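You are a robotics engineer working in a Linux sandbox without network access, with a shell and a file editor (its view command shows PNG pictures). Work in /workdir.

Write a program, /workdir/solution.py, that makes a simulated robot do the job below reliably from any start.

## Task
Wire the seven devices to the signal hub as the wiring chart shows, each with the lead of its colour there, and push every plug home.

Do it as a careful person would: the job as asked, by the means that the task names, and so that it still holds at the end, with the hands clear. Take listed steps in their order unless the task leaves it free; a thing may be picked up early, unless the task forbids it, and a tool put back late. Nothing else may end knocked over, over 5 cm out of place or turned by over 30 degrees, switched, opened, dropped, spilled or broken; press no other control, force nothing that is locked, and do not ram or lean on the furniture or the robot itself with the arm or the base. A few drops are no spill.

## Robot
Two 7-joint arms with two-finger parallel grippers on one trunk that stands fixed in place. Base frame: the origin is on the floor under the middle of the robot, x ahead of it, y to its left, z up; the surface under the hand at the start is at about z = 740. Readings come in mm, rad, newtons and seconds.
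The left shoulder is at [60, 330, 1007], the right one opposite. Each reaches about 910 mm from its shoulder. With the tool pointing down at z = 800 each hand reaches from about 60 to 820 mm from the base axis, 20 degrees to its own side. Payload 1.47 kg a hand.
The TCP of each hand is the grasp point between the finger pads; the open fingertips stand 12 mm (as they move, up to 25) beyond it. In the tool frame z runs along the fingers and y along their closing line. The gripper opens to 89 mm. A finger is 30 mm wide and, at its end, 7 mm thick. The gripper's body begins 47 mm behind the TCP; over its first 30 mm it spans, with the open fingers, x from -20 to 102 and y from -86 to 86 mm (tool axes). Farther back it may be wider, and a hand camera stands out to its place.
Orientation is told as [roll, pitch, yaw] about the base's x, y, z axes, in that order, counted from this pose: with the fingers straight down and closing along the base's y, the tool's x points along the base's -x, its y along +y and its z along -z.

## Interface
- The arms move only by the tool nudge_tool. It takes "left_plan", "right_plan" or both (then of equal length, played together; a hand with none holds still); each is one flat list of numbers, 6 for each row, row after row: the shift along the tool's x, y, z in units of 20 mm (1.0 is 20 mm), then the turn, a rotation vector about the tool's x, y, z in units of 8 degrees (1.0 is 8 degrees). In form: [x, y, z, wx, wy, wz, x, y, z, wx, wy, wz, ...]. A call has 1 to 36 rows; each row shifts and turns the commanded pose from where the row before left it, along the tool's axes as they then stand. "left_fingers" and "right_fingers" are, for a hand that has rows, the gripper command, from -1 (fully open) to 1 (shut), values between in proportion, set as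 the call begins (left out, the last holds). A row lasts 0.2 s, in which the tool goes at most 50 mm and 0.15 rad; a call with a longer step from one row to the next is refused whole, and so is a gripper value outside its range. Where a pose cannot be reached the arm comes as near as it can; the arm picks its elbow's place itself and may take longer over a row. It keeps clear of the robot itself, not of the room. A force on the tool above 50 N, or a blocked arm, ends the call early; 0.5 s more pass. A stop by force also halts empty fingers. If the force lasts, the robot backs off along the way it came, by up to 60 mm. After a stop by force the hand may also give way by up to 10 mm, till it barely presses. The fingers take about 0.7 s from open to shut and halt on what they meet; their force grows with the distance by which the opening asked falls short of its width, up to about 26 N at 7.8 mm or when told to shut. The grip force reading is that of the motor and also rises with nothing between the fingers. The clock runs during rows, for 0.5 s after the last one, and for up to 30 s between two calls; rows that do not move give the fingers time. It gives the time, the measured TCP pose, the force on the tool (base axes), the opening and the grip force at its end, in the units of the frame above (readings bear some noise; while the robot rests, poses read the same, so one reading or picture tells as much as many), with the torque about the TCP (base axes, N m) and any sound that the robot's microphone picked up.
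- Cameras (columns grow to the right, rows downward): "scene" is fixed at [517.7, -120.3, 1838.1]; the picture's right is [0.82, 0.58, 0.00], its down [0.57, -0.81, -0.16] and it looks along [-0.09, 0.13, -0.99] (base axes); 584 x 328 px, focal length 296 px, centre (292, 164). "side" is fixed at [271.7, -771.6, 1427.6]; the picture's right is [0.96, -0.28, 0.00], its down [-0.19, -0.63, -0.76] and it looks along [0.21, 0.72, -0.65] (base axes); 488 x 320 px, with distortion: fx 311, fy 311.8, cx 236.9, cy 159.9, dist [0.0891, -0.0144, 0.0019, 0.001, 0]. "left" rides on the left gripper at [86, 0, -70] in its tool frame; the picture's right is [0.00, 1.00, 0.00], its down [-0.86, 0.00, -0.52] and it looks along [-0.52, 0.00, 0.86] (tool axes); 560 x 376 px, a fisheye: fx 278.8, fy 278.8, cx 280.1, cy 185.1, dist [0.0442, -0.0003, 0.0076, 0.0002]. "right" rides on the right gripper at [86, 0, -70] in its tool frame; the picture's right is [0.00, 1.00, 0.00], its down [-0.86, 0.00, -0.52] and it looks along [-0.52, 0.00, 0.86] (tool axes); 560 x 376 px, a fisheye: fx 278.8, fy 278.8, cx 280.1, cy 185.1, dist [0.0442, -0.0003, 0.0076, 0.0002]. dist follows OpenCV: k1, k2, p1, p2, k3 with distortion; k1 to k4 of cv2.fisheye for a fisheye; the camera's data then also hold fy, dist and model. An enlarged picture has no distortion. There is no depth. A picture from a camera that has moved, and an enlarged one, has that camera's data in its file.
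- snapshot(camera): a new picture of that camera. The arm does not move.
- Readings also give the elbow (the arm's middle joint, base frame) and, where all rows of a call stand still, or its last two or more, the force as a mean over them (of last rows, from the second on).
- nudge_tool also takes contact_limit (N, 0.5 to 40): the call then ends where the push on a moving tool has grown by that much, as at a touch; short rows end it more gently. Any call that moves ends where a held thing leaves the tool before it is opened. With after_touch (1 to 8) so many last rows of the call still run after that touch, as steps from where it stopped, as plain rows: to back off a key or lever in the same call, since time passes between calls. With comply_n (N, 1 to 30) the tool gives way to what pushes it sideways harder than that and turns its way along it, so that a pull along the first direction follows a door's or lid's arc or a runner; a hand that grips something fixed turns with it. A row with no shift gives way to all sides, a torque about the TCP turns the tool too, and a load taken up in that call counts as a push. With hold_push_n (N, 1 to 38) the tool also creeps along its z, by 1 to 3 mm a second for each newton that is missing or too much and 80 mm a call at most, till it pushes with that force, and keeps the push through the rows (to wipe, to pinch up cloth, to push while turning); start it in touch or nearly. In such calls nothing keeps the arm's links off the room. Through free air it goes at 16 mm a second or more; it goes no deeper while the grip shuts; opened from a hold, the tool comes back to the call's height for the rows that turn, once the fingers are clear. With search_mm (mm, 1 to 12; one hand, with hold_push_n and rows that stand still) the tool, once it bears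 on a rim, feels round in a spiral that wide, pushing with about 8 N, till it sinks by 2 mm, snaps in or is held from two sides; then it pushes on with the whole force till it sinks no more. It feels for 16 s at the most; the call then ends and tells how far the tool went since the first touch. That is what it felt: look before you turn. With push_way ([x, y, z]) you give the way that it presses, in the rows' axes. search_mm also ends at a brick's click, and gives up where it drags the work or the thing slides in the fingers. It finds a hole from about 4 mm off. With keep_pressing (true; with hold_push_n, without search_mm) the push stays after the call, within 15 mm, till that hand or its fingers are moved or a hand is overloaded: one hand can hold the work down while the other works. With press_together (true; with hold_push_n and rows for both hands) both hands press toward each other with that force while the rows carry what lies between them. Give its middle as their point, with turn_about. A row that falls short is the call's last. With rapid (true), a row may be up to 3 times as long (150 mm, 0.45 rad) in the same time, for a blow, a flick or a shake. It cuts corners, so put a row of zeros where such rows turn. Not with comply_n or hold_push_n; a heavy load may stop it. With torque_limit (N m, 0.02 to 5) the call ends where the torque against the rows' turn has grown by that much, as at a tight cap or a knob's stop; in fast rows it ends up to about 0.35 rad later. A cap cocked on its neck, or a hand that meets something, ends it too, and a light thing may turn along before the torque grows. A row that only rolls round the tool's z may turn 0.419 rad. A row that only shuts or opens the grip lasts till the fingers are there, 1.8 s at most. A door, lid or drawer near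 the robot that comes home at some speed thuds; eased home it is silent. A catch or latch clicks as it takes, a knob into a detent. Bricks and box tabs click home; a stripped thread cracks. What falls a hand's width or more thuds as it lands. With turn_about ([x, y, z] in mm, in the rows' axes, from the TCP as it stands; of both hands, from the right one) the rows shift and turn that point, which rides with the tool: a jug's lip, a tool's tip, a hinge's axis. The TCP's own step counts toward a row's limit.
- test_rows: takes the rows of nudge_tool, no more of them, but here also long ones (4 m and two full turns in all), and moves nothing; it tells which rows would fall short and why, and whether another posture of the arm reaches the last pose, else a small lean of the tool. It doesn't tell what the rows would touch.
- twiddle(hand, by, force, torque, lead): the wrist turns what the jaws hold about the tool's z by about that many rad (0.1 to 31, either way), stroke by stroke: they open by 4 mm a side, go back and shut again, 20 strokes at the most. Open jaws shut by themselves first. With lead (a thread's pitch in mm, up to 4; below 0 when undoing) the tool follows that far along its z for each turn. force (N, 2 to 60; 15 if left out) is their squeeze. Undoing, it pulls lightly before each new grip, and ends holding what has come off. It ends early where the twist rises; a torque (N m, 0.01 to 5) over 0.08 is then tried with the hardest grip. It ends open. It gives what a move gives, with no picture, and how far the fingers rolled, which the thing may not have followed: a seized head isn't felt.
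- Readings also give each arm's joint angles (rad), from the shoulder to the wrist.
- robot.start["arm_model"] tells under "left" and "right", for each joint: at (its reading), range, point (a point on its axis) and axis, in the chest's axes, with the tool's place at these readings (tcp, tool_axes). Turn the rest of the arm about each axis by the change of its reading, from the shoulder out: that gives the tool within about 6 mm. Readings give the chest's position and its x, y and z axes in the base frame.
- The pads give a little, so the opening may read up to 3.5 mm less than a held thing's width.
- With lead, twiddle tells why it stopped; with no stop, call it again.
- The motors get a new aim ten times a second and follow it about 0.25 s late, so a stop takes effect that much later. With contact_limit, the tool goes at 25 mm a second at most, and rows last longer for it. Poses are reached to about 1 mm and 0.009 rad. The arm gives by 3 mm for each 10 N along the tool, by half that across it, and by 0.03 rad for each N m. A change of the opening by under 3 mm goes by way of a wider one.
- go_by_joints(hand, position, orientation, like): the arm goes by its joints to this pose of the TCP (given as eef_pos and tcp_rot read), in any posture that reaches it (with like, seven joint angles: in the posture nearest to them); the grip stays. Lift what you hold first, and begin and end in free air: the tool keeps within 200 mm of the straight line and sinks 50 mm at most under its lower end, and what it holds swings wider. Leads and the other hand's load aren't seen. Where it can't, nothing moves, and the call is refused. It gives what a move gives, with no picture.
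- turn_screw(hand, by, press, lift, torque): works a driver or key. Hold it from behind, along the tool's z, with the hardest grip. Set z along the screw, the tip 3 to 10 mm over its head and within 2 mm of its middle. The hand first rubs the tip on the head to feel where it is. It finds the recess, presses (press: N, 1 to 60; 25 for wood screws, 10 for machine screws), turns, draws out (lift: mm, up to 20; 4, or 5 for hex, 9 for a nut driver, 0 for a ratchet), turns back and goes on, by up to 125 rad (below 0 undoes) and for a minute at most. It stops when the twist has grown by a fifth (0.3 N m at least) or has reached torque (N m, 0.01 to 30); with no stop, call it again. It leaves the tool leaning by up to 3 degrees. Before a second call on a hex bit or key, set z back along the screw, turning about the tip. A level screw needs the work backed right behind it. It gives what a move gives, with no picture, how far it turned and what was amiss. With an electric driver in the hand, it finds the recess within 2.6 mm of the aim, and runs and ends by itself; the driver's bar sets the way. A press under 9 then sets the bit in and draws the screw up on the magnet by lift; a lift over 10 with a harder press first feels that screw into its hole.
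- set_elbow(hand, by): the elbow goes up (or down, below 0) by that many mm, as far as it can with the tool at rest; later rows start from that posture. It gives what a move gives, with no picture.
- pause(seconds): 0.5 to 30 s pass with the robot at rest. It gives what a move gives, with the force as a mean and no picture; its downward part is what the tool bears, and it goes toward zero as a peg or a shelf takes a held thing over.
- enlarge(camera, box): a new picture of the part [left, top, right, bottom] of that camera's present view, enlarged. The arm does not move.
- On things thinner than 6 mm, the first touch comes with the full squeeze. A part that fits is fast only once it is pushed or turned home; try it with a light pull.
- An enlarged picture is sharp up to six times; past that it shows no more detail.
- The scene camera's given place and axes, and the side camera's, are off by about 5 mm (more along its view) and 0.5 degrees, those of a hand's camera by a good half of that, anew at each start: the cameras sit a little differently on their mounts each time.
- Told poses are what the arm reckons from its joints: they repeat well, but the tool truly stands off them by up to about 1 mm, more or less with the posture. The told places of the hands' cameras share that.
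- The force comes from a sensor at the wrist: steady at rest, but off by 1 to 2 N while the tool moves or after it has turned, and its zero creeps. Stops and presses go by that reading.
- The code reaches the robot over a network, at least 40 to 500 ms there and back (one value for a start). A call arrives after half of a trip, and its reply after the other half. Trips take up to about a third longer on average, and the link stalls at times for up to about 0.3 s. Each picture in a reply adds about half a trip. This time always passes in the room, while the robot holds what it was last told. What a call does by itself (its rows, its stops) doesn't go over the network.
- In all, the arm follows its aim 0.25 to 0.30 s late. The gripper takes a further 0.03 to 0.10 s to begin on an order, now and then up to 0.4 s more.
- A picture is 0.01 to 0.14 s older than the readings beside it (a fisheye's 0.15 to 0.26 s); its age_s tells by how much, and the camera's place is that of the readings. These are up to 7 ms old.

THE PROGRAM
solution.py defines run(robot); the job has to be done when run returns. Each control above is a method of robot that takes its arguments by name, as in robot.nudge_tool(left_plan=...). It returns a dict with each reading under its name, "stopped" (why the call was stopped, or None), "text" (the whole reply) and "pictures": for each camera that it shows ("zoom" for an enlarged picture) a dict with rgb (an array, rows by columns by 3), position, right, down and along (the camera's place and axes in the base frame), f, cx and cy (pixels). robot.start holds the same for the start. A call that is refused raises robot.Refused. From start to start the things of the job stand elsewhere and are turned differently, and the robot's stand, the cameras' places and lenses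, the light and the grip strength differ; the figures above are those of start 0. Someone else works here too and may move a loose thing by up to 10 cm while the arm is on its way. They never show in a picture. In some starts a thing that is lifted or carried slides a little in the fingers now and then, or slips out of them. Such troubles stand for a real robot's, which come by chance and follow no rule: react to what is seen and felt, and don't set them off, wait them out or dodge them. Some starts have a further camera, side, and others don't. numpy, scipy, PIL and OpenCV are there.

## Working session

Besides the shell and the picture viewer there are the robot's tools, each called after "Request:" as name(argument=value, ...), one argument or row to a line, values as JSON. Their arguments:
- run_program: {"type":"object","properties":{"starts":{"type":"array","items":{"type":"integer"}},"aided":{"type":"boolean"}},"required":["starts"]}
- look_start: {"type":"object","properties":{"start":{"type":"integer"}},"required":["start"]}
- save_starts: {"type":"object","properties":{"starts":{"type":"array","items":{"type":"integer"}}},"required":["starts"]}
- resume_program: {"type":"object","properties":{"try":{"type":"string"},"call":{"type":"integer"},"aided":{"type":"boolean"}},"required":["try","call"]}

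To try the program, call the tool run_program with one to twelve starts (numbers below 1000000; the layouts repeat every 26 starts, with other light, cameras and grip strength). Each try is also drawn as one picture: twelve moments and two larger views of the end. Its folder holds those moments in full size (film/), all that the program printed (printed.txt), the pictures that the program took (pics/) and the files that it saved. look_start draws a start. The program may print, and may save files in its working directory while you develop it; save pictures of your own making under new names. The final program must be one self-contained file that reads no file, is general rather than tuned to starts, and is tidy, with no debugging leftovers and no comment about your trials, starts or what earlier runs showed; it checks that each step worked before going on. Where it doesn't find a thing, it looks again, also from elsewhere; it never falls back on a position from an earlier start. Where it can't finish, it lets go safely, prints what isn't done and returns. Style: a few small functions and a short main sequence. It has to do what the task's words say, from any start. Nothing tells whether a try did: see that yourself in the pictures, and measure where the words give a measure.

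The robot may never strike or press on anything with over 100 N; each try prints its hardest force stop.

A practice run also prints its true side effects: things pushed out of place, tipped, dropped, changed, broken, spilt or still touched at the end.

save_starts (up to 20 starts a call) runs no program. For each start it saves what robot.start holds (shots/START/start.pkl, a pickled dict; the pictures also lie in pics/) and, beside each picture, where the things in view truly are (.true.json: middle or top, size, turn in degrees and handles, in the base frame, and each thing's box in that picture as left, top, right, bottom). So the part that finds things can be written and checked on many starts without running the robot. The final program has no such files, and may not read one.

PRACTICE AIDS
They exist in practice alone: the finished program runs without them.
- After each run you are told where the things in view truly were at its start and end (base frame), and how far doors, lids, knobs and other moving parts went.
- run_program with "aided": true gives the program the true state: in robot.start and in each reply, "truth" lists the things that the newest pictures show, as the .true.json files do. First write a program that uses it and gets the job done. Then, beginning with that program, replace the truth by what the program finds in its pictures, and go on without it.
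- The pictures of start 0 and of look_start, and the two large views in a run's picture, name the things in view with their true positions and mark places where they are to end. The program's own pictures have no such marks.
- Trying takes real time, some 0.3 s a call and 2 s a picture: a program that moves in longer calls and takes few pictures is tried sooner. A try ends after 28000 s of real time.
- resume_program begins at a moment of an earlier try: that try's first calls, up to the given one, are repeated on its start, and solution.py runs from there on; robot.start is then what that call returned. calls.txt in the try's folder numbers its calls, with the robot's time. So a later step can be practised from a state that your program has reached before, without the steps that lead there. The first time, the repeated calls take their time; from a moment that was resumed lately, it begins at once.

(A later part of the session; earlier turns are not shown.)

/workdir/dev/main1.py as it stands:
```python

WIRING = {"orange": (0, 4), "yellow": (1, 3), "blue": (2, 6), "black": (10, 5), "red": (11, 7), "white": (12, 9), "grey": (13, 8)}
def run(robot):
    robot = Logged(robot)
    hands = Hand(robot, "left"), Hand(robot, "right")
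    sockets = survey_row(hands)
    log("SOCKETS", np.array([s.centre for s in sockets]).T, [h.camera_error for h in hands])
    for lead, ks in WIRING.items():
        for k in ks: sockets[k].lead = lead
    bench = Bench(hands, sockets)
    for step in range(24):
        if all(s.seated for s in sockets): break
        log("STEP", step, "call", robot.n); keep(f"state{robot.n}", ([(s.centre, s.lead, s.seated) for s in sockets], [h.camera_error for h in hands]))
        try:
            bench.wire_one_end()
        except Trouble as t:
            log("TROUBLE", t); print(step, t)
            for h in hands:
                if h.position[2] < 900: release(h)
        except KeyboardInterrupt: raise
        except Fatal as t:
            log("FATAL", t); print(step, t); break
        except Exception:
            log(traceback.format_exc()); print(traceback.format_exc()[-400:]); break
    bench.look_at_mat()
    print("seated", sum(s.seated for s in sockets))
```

View /workdir/view/a.png

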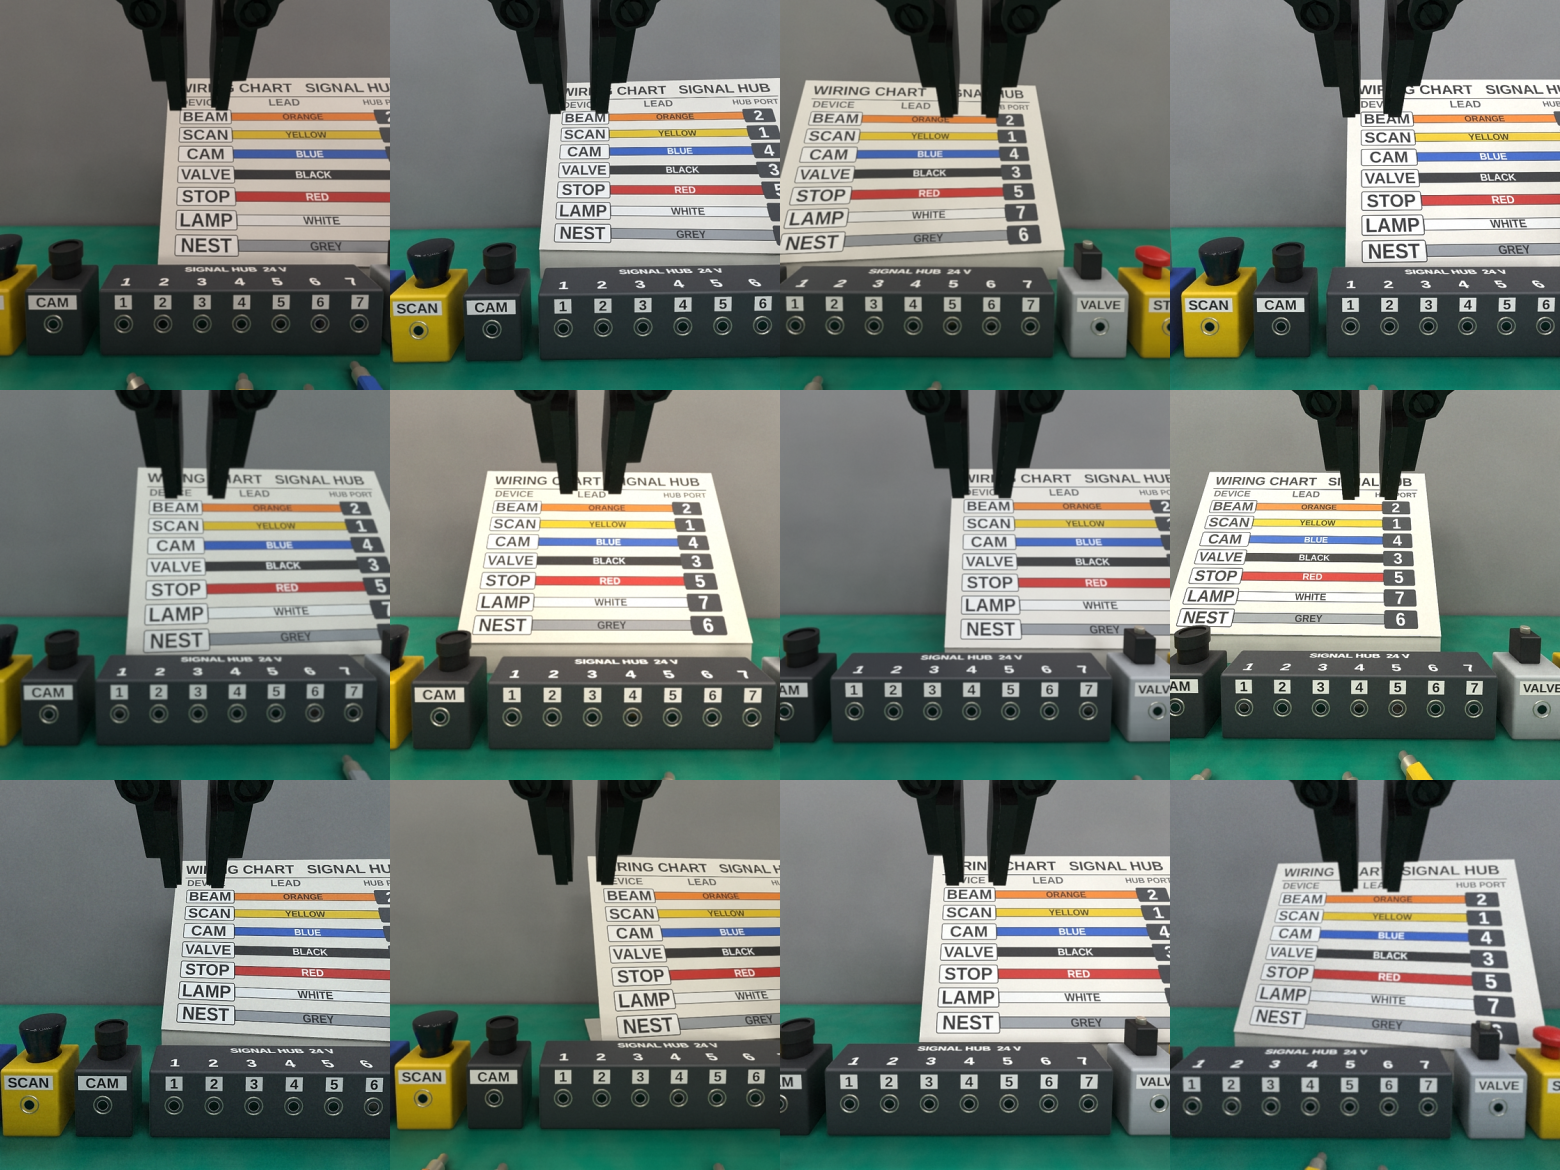

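```bash
cd /workdir && cat build.sh && wc -l src/* dev/* && cat src/a_core.py src/b_row.py
```

```text
#!/bin/bash
cd /workdir; cat src/a_core.py src/b_row.py src/d_leads.py src/e_fit.py src/f_work.py dev/log.py ${1:-dev/main1.py} > solution.py; python3 -c "exec(open('solution.py').read().replace('open(\"log.txt\", \"a\")','None'))"
  189 src/a_core.py
   88 src/b_row.py
  105 src/d_leads.py
   37 src/e_fit.py
  201 src/f_work.py
   31 dev/e1.py
   46 dev/e2.py
   24 dev/e3.py
   16 dev/e4.py
   28 dev/log.py
   26 dev/main1.py
  791 total
"""Wires seven devices to the signal hub as the wiring chart shows."""
import re
from dataclasses import dataclass

import cv2
import numpy as np
from scipy.optimize import linear_sum_assignment
from scipy.spatial.transform import Rotation

# Lengths are in mm and angles in rad; places are in the base frame unless said otherwise.
X, Y, Z = np.eye(3)
TABLE = 740.0
SOCKET_HEIGHT = 33.0
FINGER_TIP = 25.6          # nearly shut fingertips beyond the TCP
FULL_OPENING = 88.9
SHOULDER = np.array([60.0, 330.0, 1007.0])
FLANGE, ARM_LENGTH = 247.0, 625.0
TILT = 0.17                # the hand leans back from the devices by this much
CAMERA_MOUNT = dict(position=np.array([86.3, 0, -70.0]), right=Y,
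                    down=np.array([-0.856, 0, -0.517]), along=np.array([-0.517, 0, 0.856]))


class Trouble(Exception):
    """A step did not work."""


# ---------------------------------------------------------------- geometry and pictures

def tool_axes(yaw=0.0, tilt=TILT, roll=0.0):
    return Rotation.from_euler("xyz", [roll, -tilt, yaw]).as_matrix() @ np.diag([-1.0, 1.0, -1.0])


def heading(yaw):
    return np.array([np.cos(yaw), np.sin(yaw), 0.0])


def wrap(angle):
    return (angle + np.pi) % (2 * np.pi) - np.pi


def project(camera, points):
    d = np.asarray(points, float) - camera["position"]
    scale = camera["f"] / np.maximum(d @ camera["along"], 1e-3)
    return np.stack([scale * (d @ camera["right"]) + camera["cx"], scale * (d @ camera["down"]) + camera["cy"]], -1)


def sample(image, pixels, outside=None):
    """The image's values at (..., n, 2) pixel places."""
    flat = np.asarray(pixels, np.float32).reshape(-1, pixels.shape[-2], 2)
    border = cv2.BORDER_REPLICATE if outside is None else cv2.BORDER_CONSTANT
    values = cv2.remap(image, flat[..., 0], flat[..., 1], cv2.INTER_LINEAR, borderMode=border,
                       borderValue=(outside or 0,) * 4)
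    return values.reshape(pixels.shape[:-1] + image.shape[2:])


def grid(origin, down, right, shape):
    return origin + np.arange(shape[0])[:, None, None] * down + np.arange(shape[1])[None, :, None] * right


def blur(image, sigma):
    return cv2.GaussianBlur(image.astype(np.float32), (0, 0), sigma)


def maximise(score, start, spread, rounds=10, tries=300):
    """Cross-entropy search; score rates a whole array of guesses at once."""
    rng = np.random.default_rng(0)
    mean, cov = np.asarray(start, float), np.diag(np.square(spread))
    for _ in range(rounds):
        guesses = rng.multivariate_normal(mean, cov, tries)
        best = guesses[np.argsort(-score(guesses))[:tries // 10]]
        mean, cov = best.mean(0), 1.2 * np.cov(best.T) + 0.1 * cov
    return mean, float(score(mean[None])[0])


# ---------------------------------------------------------------- the hands

def plan_rows(position, axes, waypoints, step):
    """Rows of nudge_tool that lead through (position, axes) waypoints."""
    rows = []
    for goal, goal_axes in waypoints:
        turn = Rotation.from_matrix(axes.T @ goal_axes).as_rotvec()
        count = int(np.ceil(max(np.linalg.norm(goal - position) / step, np.linalg.norm(turn) / 0.14, 1e-6)))
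        for _ in range(count):
            rows.append(np.r_[axes.T @ (goal - position) / 20, turn / np.radians(8)] / count)
            axes = axes @ Rotation.from_rotvec(turn / count).as_matrix()
        position = goal
    return rows


def finger_command(opening):
    return float(np.clip(1 - 2 * opening / FULL_OPENING, -1, 1))


class Hand:
    def __init__(self, robot, name):
        self.robot, self.name = robot, name
        self.side = 1 if name == "left" else -1
        self.camera_error = np.zeros(3)
        self.heard = []
        self.lens = robot.start["pictures"][name]
        self.read(robot.start)

    def read(self, reply):
        roll, pitch, yaw = reply[self.name + "_tcp_rot"]
        self.position = np.array(reply[self.name + "_eef_pos"], float)
        self.axes = tool_axes(yaw, -pitch, roll)
        self.opening = reply[self.name + "_opening"]
        self.force = np.array(reply[self.name + "_ft_force"], float)
        self.heard += [sound for sound in ("snap", "pop") if re.search(r"heard:.*\b" + sound, reply["text"])]

    def reaches(self, position, axes):
        wrist = position - FLANGE * axes[:, 2] - SHOULDER * [1, self.side, 1]
        along = wrist @ axes[:, 2]
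        return np.hypot(along, np.linalg.norm(wrist - along * axes[:, 2]) - 76) < ARM_LENGTH

    def nearest_yaw(self, position, yaw):
        """The yaw nearest to the given one that the wrist can take there."""
        inward = np.arctan2(SHOULDER[1] - self.side * position[1], position[0] - SHOULDER[0]) + 0.66
        return self.side * np.clip(wrap(self.side * yaw - 1) + 1, -inward, 2.6)

    def move(self, *waypoints, **options):
        """Goes through the waypoints; tells why it stopped early, else None."""
        return move_hands({self: waypoints}, **options)

    def shift(self, by, **options):
        return self.move((self.position + by, self.axes), **options)

    def travel(self, *waypoints, **options):
        """A move through free air that has to arrive."""
        self.check_arrival(waypoints[-1], self.move(*waypoints, **options))

    def check_arrival(self, pose, stopped):
        turn = Rotation.from_matrix(self.axes.T @ pose[1]).magnitude()
        if stopped or np.linalg.norm(self.position - pose[0]) > 10 or turn > 0.1:
            raise Trouble(f"the {self.name} hand did not arrive ({stopped or 'out of reach'})")

    def look(self, point, radius):
        """An enlarged picture of the surroundings of a point, with the camera's true place."""
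        ray = self.axes.T @ (point - self.position) - CAMERA_MOUNT["position"]
        across = np.array([ray @ CAMERA_MOUNT["right"], ray @ CAMERA_MOUNT["down"]])
        angle = np.arctan2(np.linalg.norm(across), ray @ CAMERA_MOUNT["along"])
        size = np.array(self.lens["rgb"].shape[1::-1])
        half = min(self.lens["f"] * np.arctan(radius / np.linalg.norm(ray)), size[1] / 2)
        centre = [self.lens["cx"], self.lens["cy"]] + self.lens["f"] * angle * across / (np.linalg.norm(across) + 1e-9)
        centre = np.clip(centre, half, size - half)
        box = [int(round(v)) for v in np.r_[centre - half, centre + half]]
        picture = self.robot.enlarge(camera=self.name, box=box)["pictures"]["zoom"]
        return {**picture, "position": picture["position"] + self.axes @ self.camera_error}


def move_hands(ways, opening=None, step=45, rest=0, **options):
    """Moves one or both hands through their waypoints, then rests for some rows."""
    plans = {hand: plan_rows(hand.position, hand.axes, way, step) for hand, way in ways.items()}
    count = max(1, max(len(rows) for rows in plans.values()) + rest)
    for first in range(0, count, 36):
        arguments = dict(options)
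        for hand, rows in plans.items():
            rows = (rows + [np.zeros(6)] * count)[first:min(first + 36, count)]
            arguments[hand.name + "_plan"] = np.concatenate(rows).tolist()
            if opening is not None:
                arguments[hand.name + "_fingers"] = finger_command(opening)
        reply = hand.robot.nudge_tool(**arguments)
        for hand in plans:
            hand.read(reply)
        if reply["stopped"]:
            break
    return reply["stopped"]


def find_camera_error(picture):
    """How far the camera sits off its told place (tool axes), from the outline of the fingers 60 mm apart."""
    camera = {**picture, **CAMERA_MOUNT}
    image = np.log(blur(picture["rgb"].max(2), 0.8) + 8)
    edges = []
    for s in (-1, 1):
        edges += [(15, s * y, 19.5, 0, 0, 1) for y in np.linspace(32.8, 36.2, 8)]
        edges += [(15, s * 36.75, z, 0, s, 0) for z in np.linspace(4.5, 18.5, 12)]
        edges += [(x, s * 30.2, 21.4, 0, -s, 0) for x in np.linspace(-11, 11, 10)]
        edges += [(-16.3, s * 30.2, z, 0, -s, 0) for z in np.linspace(5.5, 14.5, 6)]
    points, normals = np.hsplit(np.array(edges), 2)

    def contrast(errors):
        def seen(offset):
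            return sample(image, project(camera, points + offset * normals - errors[:, None]))
        return np.mean([np.tanh(seen(k) - seen(-k)).mean(1) for k in (0.25, 0.7, 1.5, 3)], 0)

    return maximise(contrast, [0, 0, 0], [3, 3, 3])


# ---------------------------------------------------------------- the row of sockets

@dataclass
class Socket:
    centre: np.ndarray
    label: np.ndarray
    lead: str = None
    seated: bool = False


def is_mat(rgb):
    r, g, b = np.moveaxis(rgb.astype(np.float32), -1, 0)
    return (g > 1.2 * r + 4) & (g > b)


def find_front(pictures):
    """The x at which the mat ends at the feet of hub and devices, and the y of the middle of their row."""
    points = grid(np.array([450, 650, TABLE]), X, -2 * Y, (400, 650))
    mat = seen = 0
    for picture in pictures:
        pixels = project(picture, points)
        inside = sample(np.ones(picture["rgb"].shape[:2], np.float32), pixels, 0) > 0.99
        mat, seen = mat + (is_mat(sample(picture["rgb"], pixels)) & inside), seen + inside
    mat = (mat > 0).astype(np.float32)
    drop = cv2.filter2D(mat, -1, np.r_[np.ones(12), -np.ones(12)][:, None] / 12) * (seen > 0)
    row = int(np.argmax(drop.sum(1)))
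    feet = np.flatnonzero(drop[row] > 0.7)
    if len(feet) < 100:
        raise Trouble("the hub and the devices are not in view")
    return points[row, 0, 0], points[0, np.percentile(feet, [3, 97]).astype(int), 1].mean()


def ring_contrast(camera, centres):
    """How well a socket's dark hole and metal ring fit the picture at each of the given centres."""
    image = np.log(blur(camera["rgb"].mean(2), 0.7) + 10)
    turn = np.linspace(0, 2 * np.pi, 32, endpoint=False)
    spokes = np.cos(turn)[:, None] * Y + np.sin(turn)[:, None] * Z

    def seen(radius):
        return sample(image, project(camera, centres[:, None] + radius * spokes))

    hole = np.tanh(2 * (seen(5.3) - seen(3.5)))
    ring = np.tanh(3 * np.abs(2 * seen(8.4) - seen(7.0) - seen(9.8)) - 3 * np.abs(seen(7.0) - seen(9.8)))
    return hole.mean(1) + ring.mean(1)


def find_sockets(pictures, front):
    """The sockets in the pictures from left to right, each with the label over it."""
    found = []
    for picture in pictures:
        corner = np.array([front, picture["position"][1] + 165, TABLE + SOCKET_HEIGHT + 6])
        centres = grid(corner, -0.5 * Z, -0.5 * Y, (25, 660))
        score = ring_contrast(picture, centres.reshape(-1, 3)).reshape(centres.shape[:2]).astype(np.float32)
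        peaks = (score == cv2.dilate(score, np.ones((49, 81)))) & (score > 0.6)
        for centre in centres[peaks]:
            label = grid(centre + 29 * Z + 23 * Y, -0.25 * Z, -0.25 * Y, (52, 184))
            aside = abs(centre[1] - picture["position"][1])
            found.append((aside, Socket(centre, sample(picture["rgb"], project(picture, label)).mean(2))))
    sockets = []
    for _, socket in sorted(found, key=lambda entry: entry[0]):
        if all(abs(socket.centre[1] - other.centre[1]) > 20 for other in sockets):
            sockets.append(socket)
    return sorted(sockets, key=lambda socket: -socket.centre[1])




def calibrate_cameras(hands, front):
    poses = {hand: [(np.array([front - 230, 250 * hand.side, 850]), tool_axes(0, 0))] for hand in hands}
    move_hands(poses, opening=60, rest=2)
    for hand in hands:
        picture = hand.robot.enlarge(camera=hand.name, box=[160, 136, 400, 376])["pictures"]["zoom"]
        hand.camera_error, _ = find_camera_error(picture)


def survey_row(hands):
    """The sockets from left to right."""
    move_hands({hand: [(np.array([420, 210 * hand.side, 1000]), tool_axes(0, 0.26))] for hand in hands}, opening=0, rest=1)
    front, middle = find_front([hand.look(np.array([650, hand.position[1], TABLE]), 1000) for hand in hands])
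    calibrate_cameras(hands, front)
    pictures = []
    for places in ((290, -95), (95, -290)):
        move_hands({hand: [(np.array([front - 120, middle + y, 871]), tool_axes(0, 0.78))]
                    for hand, y in zip(hands, places)}, opening=0, rest=2)
        pictures += [hand.look(np.array([front, hand.position[1], 780]), 170) for hand in hands]
    x, _, z = np.mean([picture["position"] for picture in pictures], 0)
    height = np.median([socket.centre[2] for socket in find_sockets(pictures, front)])
    return find_sockets(pictures, x + (front - x) * (z - TABLE - SOCKET_HEIGHT) / (z - height))
```

```bash
cd /workdir && cat src/d_leads.py src/e_fit.py
```

```text
# ---------------------------------------------------------------- the leads on the mat

LEADS = ["red", "orange", "yellow", "blue", "black", "grey", "white"]
MAT = len(LEADS)
MAT_COLOUR = np.array([0.32, 1.0, 0.83])
PLUG_RADIUS = 7.5


@dataclass
class Plug:
    lead: str
    centre: np.ndarray
    yaw: float
    score: float


def balanced(rgb):
    """The picture's colours in units of the mat's brightness, rid of the camera's colour cast."""
    return blur(rgb, 0.6) / (np.median(rgb[is_mat(rgb)], 0) / MAT_COLOUR).astype(np.float32)


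def classify(colours):
    """For each pixel the index of the lead whose colour it has, or MAT."""
    hue, saturation, value = np.moveaxis(cv2.cvtColor(colours, cv2.COLOR_RGB2HSV), -1, 0)
    r, g, b = np.moveaxis(colours, -1, 0)
    green = (g - r > 0.28 * np.minimum(g + 0.3, 1)) & (g + 0.05 > b)
    vivid = (saturation > 0.35) & (saturation * value > 0.25)
    by_hue = np.array([0, 1, 2, MAT, 3, 0])[np.digitize(hue, [13, 38, 100, 195, 290])]
    return np.select([green, vivid], [MAT, by_hue], 4 + np.digitize(value, [0.68, 1.38]))


def plug_pattern(along, across):
    """Weights of a plug's own colour and of bare mat around the middle of its body, as seen from above."""
    def part(start, end, inner, outer):
        inside = (along >= start) & (along <= end) & (abs(across) >= inner) & (abs(across) <= outer)
        return inside / inside.sum()

    own = (part(-9, 9, 0, 6) + 0.3 * part(-20, -12, 0, 3) + 0.3 * part(-36, -22, 0, 2) - part(-10, 12, 11, 15)
           - 0.5 * part(-32, -19, 7, 11) - 0.3 * part(14, 30, 0, 5) - 0.3 * part(36, 44, 0, 6))
    mat = -0.5 * part(12, 20, 0, 5) - 0.2 * part(22, 28, 0, 2.5)
    return own, mat


def plug_candidates(chart):
    """Places in a colour map that look like a plug."""
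    reach = int(46 / chart.cell)
    back, right = np.mgrid[-reach:reach + 1, -reach:reach + 1] * chart.cell
    yaws = np.radians(np.arange(-180, 180, 7.5))
    patterns = [plug_pattern(-back * np.cos(yaw) - right * np.sin(yaw), back * np.sin(yaw) - right * np.cos(yaw))
                for yaw in yaws]
    own, mat = (np.array(weights, np.float32).reshape(len(yaws), -1) for weights in zip(*patterns))
    padded = np.pad(chart.layers, ((reach, reach), (reach, reach), (0, 0)), mode="edge")
    windows = np.lib.stride_tricks.sliding_window_view(padded, back.shape, (0, 1))
    on_mat, plugs = chart.on_mat(), []
    for index, lead in enumerate(LEADS):
        rows, columns = np.nonzero((blur(chart.layers[..., index], 4 / chart.cell) > 0.6) & on_mat)
        scores = (windows[rows, columns, index].reshape(-1, back.size) @ own.T
                  + windows[rows, columns, MAT].reshape(-1, back.size) @ mat.T)
        plugs += [Plug(lead, chart.points[rows[k], columns[k]], yaws[scores[k].argmax()], scores[k].max())
                  for k in np.flatnonzero(scores.max(1, initial=0) > 0.95)]
    return plugs


def distinct(candidates):
    """The best candidates that do not overlap, two of a colour at most."""
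    plugs = []
    for plug in sorted(candidates, key=lambda plug: -plug.score):
        offsets = [(plug.centre - other.centre) @ plug_axes(other.yaw, 0.0) for other in plugs]
        if (all(abs(along) > 32 or abs(across) > 11 for along, across, _ in offsets)
                and sum(other.lead == plug.lead for other in plugs) < 2):
            plugs.append(plug)
    return plugs


class ColourMap:
    """The mat from above, as some pictures show it: one layer for each lead's colour and one for the mat."""

    def __init__(self, pictures, corner, size, cell=1.5):
        self.corner, self.cell = np.array([*corner, TABLE + PLUG_RADIUS]), cell
        self.points = grid(self.corner, -cell * X, -cell * Y, [int(side / cell) for side in size])
        self.layers = np.zeros(self.points.shape[:2] + (MAT + 1,), np.float32)
        nearest = np.full(self.points.shape[:2], np.inf)
        for picture in pictures:
            labels = classify(balanced(picture["rgb"]))
            pixels = project(picture, self.points)
            layers = np.stack([sample((labels == k).astype(np.float32), pixels, 0) for k in range(MAT + 1)], -1)
            distance = np.where(layers.sum(-1) > 0.99, np.linalg.norm(self.points - picture["position"], axis=-1), np.inf)
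            self.layers[distance < nearest] = layers[distance < nearest]
            nearest = np.minimum(nearest, distance)

    def at(self, image, points):
        return sample(image, (self.corner - points)[..., 1::-1] / self.cell, 0)

    def on_mat(self):
        outline = cv2.findNonZero((blur(self.layers[..., MAT], 2) > 0.9).astype(np.uint8))
        inside = np.zeros(self.points.shape[:2], np.uint8)
        return (inside if outline is None else cv2.fillConvexPoly(inside, cv2.convexHull(outline), 1)) > 0

    def shares(self, centre, yaw, along, across):
        """How much of each layer lies in two strips beside an axis."""
        a, s = np.meshgrid(np.linspace(*along, 20), np.r_[np.linspace(*across, 8), -np.linspace(*across, 8)])
        points = centre + a[..., None] * heading(yaw) + s[..., None] * heading(yaw + np.pi / 2)
        return np.array([self.at(np.ascontiguousarray(layer), points).mean() for layer in np.moveaxis(self.layers, -1, 0)])


# ---------------------------------------------------------------- a plug from close by

def plug_edges():
    """Points on the edges of a plug seen from behind and above, and the way across each (forward, left, up)."""
    edges = []
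    for s in (-1, 1):
        edges += [(a, 7.5 * s, 4.5, 0, s, 0) for a in np.linspace(-9, 10, 6)]
        edges += [(a, (6.4 + a / 7) * s, 0, 0, s, 0) for a in np.linspace(-20, -16, 3)]
        edges += [(a, 4 * s, 1, 0, s, 0) for a in (28, 30)]
        edges += [(a, y * s, z, 0, 0, 1) for a in (-11, 11) for y, z in ((1, 7.5), (2.5, 7.5), (4, 7.5), (6, 6))]
        edges += [(-11, y * s, z, 0, s * ny, nz) for y, z, ny, nz in ((7.5, 0, 1, 0), (7.5, -3, 1, 0), (6, -6, 0.7, -0.7))]
        for a, radius, turns in ((21, 7, (0.7, 0.9, 1.1, 1.3)), (31, 4, (0.1, 0.3, 0.5, 0.7, 0.9, 1.1))):
            edges += [(a, s * radius * np.sin(t), radius * np.cos(t), 0, s * np.sin(t), np.cos(t)) for t in turns]
    return np.hsplit(np.array(edges, float), 2)


def plug_axes(yaw, pitch):
    return Rotation.from_euler("yz", np.stack([-np.asarray(pitch), yaw], -1)).as_matrix()


def fit_plug(picture, pose, spread):
    """The pose (x, y, z, yaw, pitch) near the given one at which a plug's edges fit the picture, and how well."""
    image = np.log(blur(picture["rgb"], 1.2) + 15)
    points, normals = plug_edges()

    def contrast(poses, widths):
        axes = plug_axes(poses[:, 3], poses[:, 4])

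        def seen(offset):
            return sample(image, project(picture, poses[:, None, :3] + (points + offset * normals) @ axes.swapaxes(1, 2)))
        steps = [np.tanh(3 * np.linalg.norm(seen(width) - seen(-width), axis=-1)).mean(1) for width in widths]
        return np.mean(steps, 0) - 0.004 * (((poses - pose) / spread) ** 2).sum(1)

    rough, _ = maximise(lambda poses: contrast(poses, (0.4, 1.2)), pose, spread, tries=1000, rounds=8)
    return maximise(lambda poses: contrast(poses, (0.2, 0.5)), rough, np.array(spread) / 4)
```

```bash
cd /workdir && cat src/f_work.py dev/log.py dev/main1.py
```

```text
# ---------------------------------------------------------------- picking, laying and plugging

PLUG_TIP = 31.0                                # from the middle of the body
PLUG_IN_HAND = np.array([-1.3, 0.0, 22.4])     # that middle in the tool frame
GRIP_OPENING = 26.0
HANG_HEIGHT, HANG_TILT = 1320.0, 1.0


def holding_pose(centre, yaw=0.0):
    axes = tool_axes(yaw)
    return centre - axes @ PLUG_IN_HAND, axes


def seated_pose(socket):
    return holding_pose(socket.centre - (PLUG_TIP - 10) * X)


class Bench:
    def __init__(self, hands, sockets):
        self.hands, self.sockets = hands, sockets
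        self.front = sockets[0].centre[0]
        self.middle = np.mean([sockets[0].centre[1], sockets[-1].centre[1]])
        self.map, self.plugs, self.failures = None, [], []

    def ends(self, lead, seated):
        return [socket for socket in self.sockets if socket.lead == lead and socket.seated == seated]

    def look_at_mat(self):
        move_hands({hand: [(np.array([self.front - 200, self.middle + 235 * hand.side, 1070]), tool_axes(0, 0))]
                    for hand in self.hands}, opening=GRIP_OPENING, rest=1)
        views = [[hand.look(np.array([self.front - 185, hand.position[1] + y, TABLE]), 190) for y in (-140, 140)]
                 for hand in self.hands]
        area = (self.front - 12, self.middle + 600), (360, 1200)
        self.plugs = distinct([plug for pictures in views for plug in plug_candidates(ColourMap(pictures, *area))])
        self.map = ColourMap(sum(views, []), *area)

    def approach(self, hand, pose):
        """Brings one hand to a pose while the other makes way."""
        other = self.hands[hand is self.hands[0]]
        parked = np.array([400, 450 * other.side, 1100]), tool_axes(0, 0)
        hand.check_arrival(pose, move_hands({hand: [pose], other: [parked]}, rest=2))

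    def grip_cost(self, hand, plug):
        """How awkward a plug is to pick up for this hand."""
        yaw = hand.nearest_yaw(plug.centre, plug.yaw)
        room = self.front - plug.centre[0]
        under_seated = any(socket.seated and room < 70 and abs(socket.centre[1] - plug.centre[1]) < 35
                           for socket in self.sockets)
        if (abs(wrap(yaw - plug.yaw)) > 0.2 or room < 20 + 70 * abs(np.sin(yaw)) + 130 * (abs(yaw) > 1.5)
                or under_seated or not hand.reaches(*holding_pose(plug.centre, yaw))):
            return np.inf
        covered = 1 - self.map.shares(plug.centre, plug.yaw, (-9, 9), (0, 5))[LEADS.index(plug.lead)]
        crowded = 1 - self.map.shares(plug.centre, plug.yaw, (-17, 13), (12, 24))[MAT]
        failed = sum(np.linalg.norm(place - plug.centre) < 12 for place in self.failures)
        return 5 * covered + 3 * crowded + 0.2 * abs(yaw) + 1.2 * failed

    def pick(self, hand, plug):
        self.failures.append(plug.centre)
        position, axes = holding_pose(plug.centre, hand.nearest_yaw(plug.centre, plug.yaw))
        self.approach(hand, (position + 75 * Z - 15 * heading(plug.yaw), axes))
        picture = hand.look(plug.centre, 65)
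        close = ColourMap([picture], plug.centre[:2] + 66, (132, 132))
        seen = [other for other in distinct(plug_candidates(close))
                if other.lead == plug.lead and np.linalg.norm(other.centre - plug.centre) < 22]
        if not seen:
            raise Trouble(f"the {plug.lead} plug is no longer there")
        pose, fit = fit_plug(picture, np.r_[seen[0].centre, seen[0].yaw, 0], [4, 4, 0.7, 0.12, 0.05])
        centre, yaw = np.r_[pose[:2], TABLE + PLUG_RADIUS], hand.nearest_yaw(pose[:3], pose[3])
        log("hover", plug, seen[0], pose, np.degrees(pose[3:]), round(fit, 2)); keep(f"hover{hand.robot.n}", (picture, pose, plug.lead))
        position, axes = holding_pose(centre, yaw)
        hand.travel((position + 26 * Z, axes), rest=1)
        hand.move((position, axes), step=3, contact_limit=4)
        if hand.position[2] > position[2] + 9:
            raise Trouble(f"the fingers find no room beside the {plug.lead} plug")
        hand.move(opening=0, rest=2)
        if hand.opening > 16.5:
            hand.move(opening=GRIP_OPENING, rest=2)
            hand.shift(max(position[2] + 5 - hand.position[2], 1) * Z)
            hand.move(opening=0, rest=2)
        check_grip(hand)
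        self.failures.pop()

    def clear_spot(self, wish, allowed):
        """The place nearest to the wish where a plug has room."""
        room = cv2.boxFilter(self.map.layers[..., MAT], -1, (int(60 / self.map.cell), int(90 / self.map.cell)))
        spots = grid(np.array([self.front - 130, self.middle + 450, TABLE + PLUG_RADIUS]), -15 * X, -10 * Y, (8, 91))
        cost = np.linalg.norm(spots - wish, axis=-1) / 800 - self.map.at(room, spots)
        for spot in spots.reshape(-1, 3)[np.argsort(cost.ravel())]:
            if allowed(spot):
                return spot
        raise Trouble("there is no free place within reach")

    def lift_clear(self, hand):
        """Lifts what the hand holds till the lead hangs free of all others."""
        x, y, _ = hand.position
        hand.travel((hand.position + 40 * Z, hand.axes),
                    (np.array([min(x, self.front - 170), y, 1000]), tool_axes(0, 0.4)),
                    (np.array([min(x, self.front - 200), y, HANG_HEIGHT]), tool_axes(0, HANG_TILT)), step=22)

    def lay_free_end(self, hand, spot, toward):
        """Lowers a hanging lead so that its free plug comes to lie at the spot, pointing at the row."""
        hand.travel(hanging_pose(spot), step=14, rest=3)
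        aside = 30 * np.sign(toward[1] - spot[1]) * Y
        hand.travel((np.r_[spot[:2], 1270] + 50 * X, tool_axes(0, HANG_TILT)),
                    (np.r_[spot[:2], 1170] - 10 * X, tool_axes(0, 0.8)),
                    (np.r_[spot[:2], 1000] - 40 * X + aside, tool_axes(0, 0.4)), step=20)

    def put_down(self, hand, spot):
        position, axes = holding_pose(spot)
        hand.travel((position + 100 * Z, axes), (position + 22 * Z, axes), step=25)
        hand.move((position + Z, axes), step=3, contact_limit=3)
        release(hand)

    def plug_in(self, hand, socket):
        position, axes = seated_pose(socket)
        hand.travel((position - 70 * X + 100 * Z, axes), step=25)
        for attempt in range(3):
            hand.travel((position - 40 * X - 3 * Z, axes), step=25, rest=2)
            check_grip(hand)
            position, axes = aim(hand, socket)
            hand.travel((position - 15 * X, axes), step=10, rest=2)
            hand.heard.clear()
            hand.move((position + 14 * X, axes), step=2.2, contact_limit=16)
            log("PUSH", socket.lead, attempt, hand.position - position, hand.heard)
            if "snap" in hand.heard:
                socket.seated = True
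                return release(hand)
            hand.shift(-15 * X, step=5)
        raise Trouble(f"the {socket.lead} plug does not go in")

    def wire_one_end(self):
        self.look_at_mat()
        half_wired = [lead for lead in LEADS if self.ends(lead, True) and self.ends(lead, False)]
        leads = half_wired or [lead for lead in LEADS if self.ends(lead, False)]
        choices = []
        for plug in self.plugs:
            for hand in self.hands if plug.lead in leads else ():
                sockets = [socket for socket in self.ends(plug.lead, False) if hand.reaches(*seated_pose(socket))]
                cost = self.grip_cost(hand, plug)
                if cost < 2:
                    choices.append((cost + 0.7 * self.burden(plug.lead) + 1.5 * (not sockets)
                                    - hand.side * plug.centre[1] / 2000, hand, plug, sockets))
        log("PLUGS", [(p.lead[:3], p.centre[:2].round().tolist(), round(np.degrees(p.yaw)), round(float(p.score), 2)) for p in self.plugs])
        log("CHOICES", [(round(float(c[0]), 2), c[1].name, c[2].lead, round(c[2].centre[1])) for c in choices]); keep(f"map{hand.robot.n}", (self.map.layers.argmax(-1).astype(np.uint8), self.map.corner, [vars(p) for p in self.plugs]))
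        if not choices:
            raise Fatal("no plug can be picked up")
        _, hand, plug, sockets = min(choices, key=lambda choice: choice[0])
        socket = min(sockets, key=lambda socket: abs(socket.centre[1] - self.middle), default=None)
        last = [end for end in self.ends(plug.lead, False) if end is not socket]
        self.pick(hand, plug)
        if half_wired:
            hand.travel((np.r_[min(hand.position[0], self.front - 110), hand.position[1], 900], hand.axes), step=25)
        else:
            self.lift_clear(hand)
            spot = self.clear_spot(np.array([self.front - 180, last[0].centre[1], TABLE]), lambda spot: (
                hand.reaches(*hanging_pose(spot)) and (not socket or 60 < abs(spot[1] - socket.centre[1]) < 220)))
            log("LAND", plug.lead, spot)
            self.lay_free_end(hand, spot, socket.centre if socket else hand.side * 1000 * Y)
        if socket:
            self.plug_in(hand, socket)
        else:
            self.put_down(hand, self.clear_spot(np.array([self.front - 130, hand.position[1] + 40 * hand.side, TABLE]), lambda spot: (
                all(h.reaches(*holding_pose(spot)) for h in self.hands) and abs(spot[1] - hand.position[1]) > 30)))

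    def burden(self, lead):
        """How many other loose plugs would lie under this lead once it is wired."""
        low, high = sorted(socket.centre[1] for socket in self.sockets if socket.lead == lead)
        return sum(low - 25 < plug.centre[1] < high + 25 for plug in self.plugs if plug.lead != lead)


class Fatal(Exception):
    pass


def hanging_pose(spot):
    return np.array([spot[0] + 60, spot[1], HANG_HEIGHT]), tool_axes(0, HANG_TILT)


def check_grip(hand):
    if not 13 < hand.opening < 18.5:
        raise Trouble(f"the {hand.name} hand does not hold a plug")


def release(hand):
    hand.move(opening=GRIP_OPENING, rest=2)
    hand.shift(90 * Z - 15 * X, step=25)


def aim(hand, socket):
    """The hand's pose with the held plug home, from one picture of both plug and socket."""
    held = hand.position + hand.axes @ PLUG_IN_HAND
    picture = hand.look(held + 20 * X, 45)
    pose, fit = fit_plug(picture, np.r_[held, 0, 0], [3, 0.6, 2.5, 0.015, 0.12])
    (y, z), ring = maximise(lambda guesses: ring_contrast(picture, np.c_[np.full(len(guesses), socket.centre[0]), guesses]),
                            socket.centre[1:], [2.5, 2.5])
    log("aim", pose[:3] - held, np.degrees(pose[3:]), round(fit, 2), "ring", np.array([y, z]) - socket.centre[1:], round(ring, 2)); keep(f"aim{hand.robot.n}", (picture, pose, held, socket.centre, socket.lead))
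    level = plug_axes(0.0, pose[4]).T
    tip = pose[:3] + plug_axes(pose[3], pose[4]) @ (PLUG_TIP * X)
    return np.array([socket.centre[0] + 10, y, z]) + level @ (hand.position - tip), level @ hand.axes


# ---------------------------------------------------------------- dev hooks
import pickle, time, traceback
np.set_printoptions(suppress=True, linewidth=220, precision=1)
_LOG = open("log.txt", "a")
def log(*a):
    print(*a, file=_LOG, flush=True)
def keep(name, thing):
    pickle.dump(thing, open(name + ".pkl", "wb"))
class Logged:
    def __init__(s, robot):
        s.robot = robot; s.start = dict(robot.start); lens = dict(f=278.8, cx=280.1, cy=185.1, rgb=np.zeros((376, 560, 3), np.uint8)); s.start["pictures"] = {"left": lens, "right": lens, **(robot.start.get("pictures") or {})}; s.Refused = robot.Refused; s.n = 0; s.last = robot.start; s.pics = 0
    def __getattr__(s, name):
        def call(**k):
            r = getattr(s.robot, name)(**k); s.n += 1
            if name in ("enlarge", "snapshot"):
                s.pics += 1
                log(f"   #{s.n} {name} {k}")
                return r
            s.last = r
            extra = [l for l in r["text"].split("\n") if not l.startswith(("left_", "right_", "chest", "t:", "left joints", "right joints")) and l.strip()]
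            opts = {a: (round(b, 2) if isinstance(b, float) else b) for a, b in k.items() if not a.endswith("_plan")}
            for h in ("left", "right"):
                if (h + "_plan" in k or k.get("hand") == h or name == "pause") and h + "_eef_pos" in r:
                    log(f"   #{s.n} t{r['t']:.0f} {h[0]} rows{len(k.get(h+'_plan', []))//6} {opts} at {r[h+'_eef_pos']} {r[h+'_tcp_rot']} F{r[h+'_ft_force']} op{r[h+'_opening']} {r['stopped'] or ''} {extra or ''}")
            return r
        return call

WIRING = {"orange": (0, 4), "yellow": (1, 3), "blue": (2, 6), "black": (10, 5), "red": (11, 7), "white": (12, 9), "grey": (13, 8)}
def run(robot):
    robot = Logged(robot)
    hands = Hand(robot, "left"), Hand(robot, "right")
    sockets = survey_row(hands)
    log("SOCKETS", np.array([s.centre for s in sockets]).T, [h.camera_error for h in hands])
    for lead, ks in WIRING.items():
        for k in ks: sockets[k].lead = lead
    bench = Bench(hands, sockets)
    for step in range(24):
        if all(s.seated for s in sockets): break
        log("STEP", step, "call", robot.n); keep(f"state{robot.n}", ([(s.centre, s.lead, s.seated) for s in sockets], [h.camera_error for h in hands]))
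        try:
            bench.wire_one_end()
        except Trouble as t:
            log("TROUBLE", t); print(step, t)
            for h in hands:
                if h.position[2] < 900: release(h)
        except KeyboardInterrupt: raise
        except Fatal as t:
            log("FATAL", t); print(step, t); break
        except Exception:
            log(traceback.format_exc()); print(traceback.format_exc()[-400:]); break
    bench.look_at_mat()
    print("seated", sum(s.seated for s in sockets))
```

```bash
cd /workdir && ls && ls runs view shots | head -120 && cat sv.py pics.py util.py truth.py maps.py lg.sh mont.py; nproc; free -g
```

```text
base.py
build.sh
cal.py
cal2.py
delta.npy
dev
fits.py
lg.sh
maps.py
mont.py
pics
pics.py
runs
shots
solution.py
src
start0
sv.py
t1.py
t10.py
t2.py
t3.py
t4.py
t5.py
t6.py
t7.py
t8.py
t9.py
truth.py
util.py
view
runs:
003_start0
004_start0
005_start0
006_start0
007_start2
008_start0
008_start1
008_start10
008_start11
008_start2
008_start3
008_start4
008_start5
008_start6
008_start7
008_start8
008_start9
009_start4
010_start4
011_start4
012_start2
012_start4
013_start2
013_start4
014_start4

shots:
0
1
10
11
12
13
14
15
16
17
18
19
2
20
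21
22
23
24
25
3
4
5
6
7
8
9

view:
a.png
b.png
or0.png
or18.png
or9.png
s0_left.png
s0_right.png
s0_scene.png
s0_side.png
sc0.png
sc12.png
sc18.png
sc24.png
sc6.png
from base import *
from util import save
def S(s): return pickle.load(open(f'/workdir/runs/008_start{s}/survey.pkl','rb'))
import glob,json,cv2,numpy as np
def loadpic(f):
    c=json.load(open(f[:-4]+'.json')); c={k:np.array(v) if isinstance(v,list) else v for k,v in c.items()}; c['rgb']=cv2.imread(f)[...,::-1].copy(); return c
def zooms(run): return sorted(glob.glob(f'/workdir/runs/{run}/pics/*zoom.png'),key=lambda f:int(f.split('/')[-1].split('_')[0]))
import pickle, numpy as np, cv2, json
def load(s): return pickle.load(open(f'/workdir/shots/{s}/start.pkl','rb'))
def project(p, P):
    P=np.asarray(P,float)
    d=P-np.asarray(p['position']); x=d@np.asarray(p['right']); y=d@np.asarray(p['down']); z=d@np.asarray(p['along'])
    m=p.get('model')
    if m=='fisheye':
        r=np.hypot(x,y)+1e-9; th=np.arctan2(r,z); k=p['dist']; t2=th*th
        td=th*(1+t2*(k[0]+t2*(k[1]+t2*(k[2]+t2*k[3])))); u=x/r*td; v=y/r*td
    else:
        u=x/z; v=y/z
        if m=='radial':
            k1,k2,p1,p2,k3=p['dist']; r2=u*u+v*v; g=1+r2*(k1+r2*(k2+r2*k3))
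            u,v=u*g+2*p1*u*v+p2*(r2+2*u*u), v*g+p1*(r2+2*v*v)+2*p2*u*v
    return np.stack([p['f']*u+p['cx'], p.get('fy',p['f'])*v+p['cy']],-1)
def ortho(p,z=745,x0=850,x1=200,y0=600,y1=-600,res=1.0):
    xs=np.arange(x0,x1,-res); ys=np.arange(y0,y1,-res)
    P=np.stack(np.broadcast_arrays(xs[:,None],ys[None,:],z),-1)
    uv=project(p,P).astype(np.float32)
    return cv2.remap(p['rgb'],uv[...,0],uv[...,1],cv2.INTER_CUBIC)
def save(n,rgb): cv2.imwrite(n,np.ascontiguousarray(rgb[...,::-1]))
import json,glob,numpy as np
def plugs(s):
    out={}
    for f in glob.glob(f'/workdir/shots/{s}/pics/*.true.json'):
        for t in json.load(open(f))['things']:
            if t['name'].endswith('plug'):
                out[(t['name'],tuple(t['centre']))]=t
    res=[]
    for (n,c),t in out.items():
        yaw=np.radians(t['yaw']+90); d=np.array([np.cos(yaw),np.sin(yaw),0])
        res.append((n.split()[0],np.array(c)-5*d,yaw))
    return res
import sys,glob,pickle,numpy as np,cv2,re
from util import save
pal=np.array([(255,0,0),(255,130,0),(255,255,0),(0,80,255),(0,0,0),(150,150,150),(255,255,255),(30,110,90)],np.uint8)
d=sys.argv[1]; fs=sorted(glob.glob(f'runs/{d}/map*.pkl'),key=lambda f:int(re.findall(r'\d+',f)[-1]))
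idx=[int(a) for a in sys.argv[2:]] or range(len(fs))
ims=[]
for i in idx:
    lab,corner,P=pickle.load(open(fs[i],'rb')); im=pal[lab].copy()
    for p in P:
        a=((corner-p['centre'])[1::-1]/1.5); b=a-np.array([np.sin(p['yaw']),np.cos(p['yaw'])])*25
        cv2.line(im,tuple(a.astype(int).tolist()),tuple(b.astype(int).tolist()),(255,0,255),2)
    im=im[:,40:760].copy(); cv2.putText(im,str(i),(5,22),0,0.8,(255,0,255),2)
    ims.append(cv2.copyMakeBorder(im,2,2,2,2,0))
cols=2 if len(ims)<=8 else 3
while len(ims)%cols: ims.append(ims[0]*0)
o=np.vstack([np.hstack(ims[i:i+cols]) for i in range(0,len(ims),cols)])
k=min(1,1560/o.shape[1]); save('view/a.png',cv2.resize(o,None,fx=k,fy=k,interpolation=cv2.INTER_AREA))
#!/bin/bash
grep -E "^(STEP|hover|aim|PUSH|LAND|TROUBLE|FATAL|NOTE)|heard: (pop|thud)|left the|File|Error" runs/$1/log.txt | sed -E 's/Plug\(lead=.([a-z]*).*score=[^)]*\)\) Plug.*score=[^)]*\)\)/\1/; s/  +/ /g; s/\[ /[/g' | cut -c1-${2:-150} | tr '\n' '|' | sed 's/|STEP/\nSTEP/g'; echo
import sys,glob,cv2,numpy as np
def mont(files,out,w=420,cols=4):
    ims=[]
    for f in files:
        i=cv2.imread(f); s=w/max(i.shape[:2]); i=cv2.resize(i,None,fx=s,fy=s,interpolation=cv2.INTER_AREA if s<1 else cv2.INTER_CUBIC)
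        cv2.putText(i,f.split('/')[-1][:-4],(3,14),0,0.5,(255,255,255),1); ims.append(i)
    H=max(i.shape[0] for i in ims)
    ims=[cv2.copyMakeBorder(i,0,H-i.shape[0],0,w-i.shape[1],0) for i in ims]
    while len(ims)%cols: ims.append(ims[0]*0)
    cv2.imwrite(out,np.vstack([np.hstack(ims[j:j+cols]) for j in range(0,len(ims),cols)]))
if __name__=='__main__':
    mont(sys.argv[3:],'/workdir/view/a.png',int(sys.argv[1]),int(sys.argv[2]))
2
               total        used        free      shared  buff/cache   available
Mem:               3           0           3           0           0           3
Swap:              0           0           0
```

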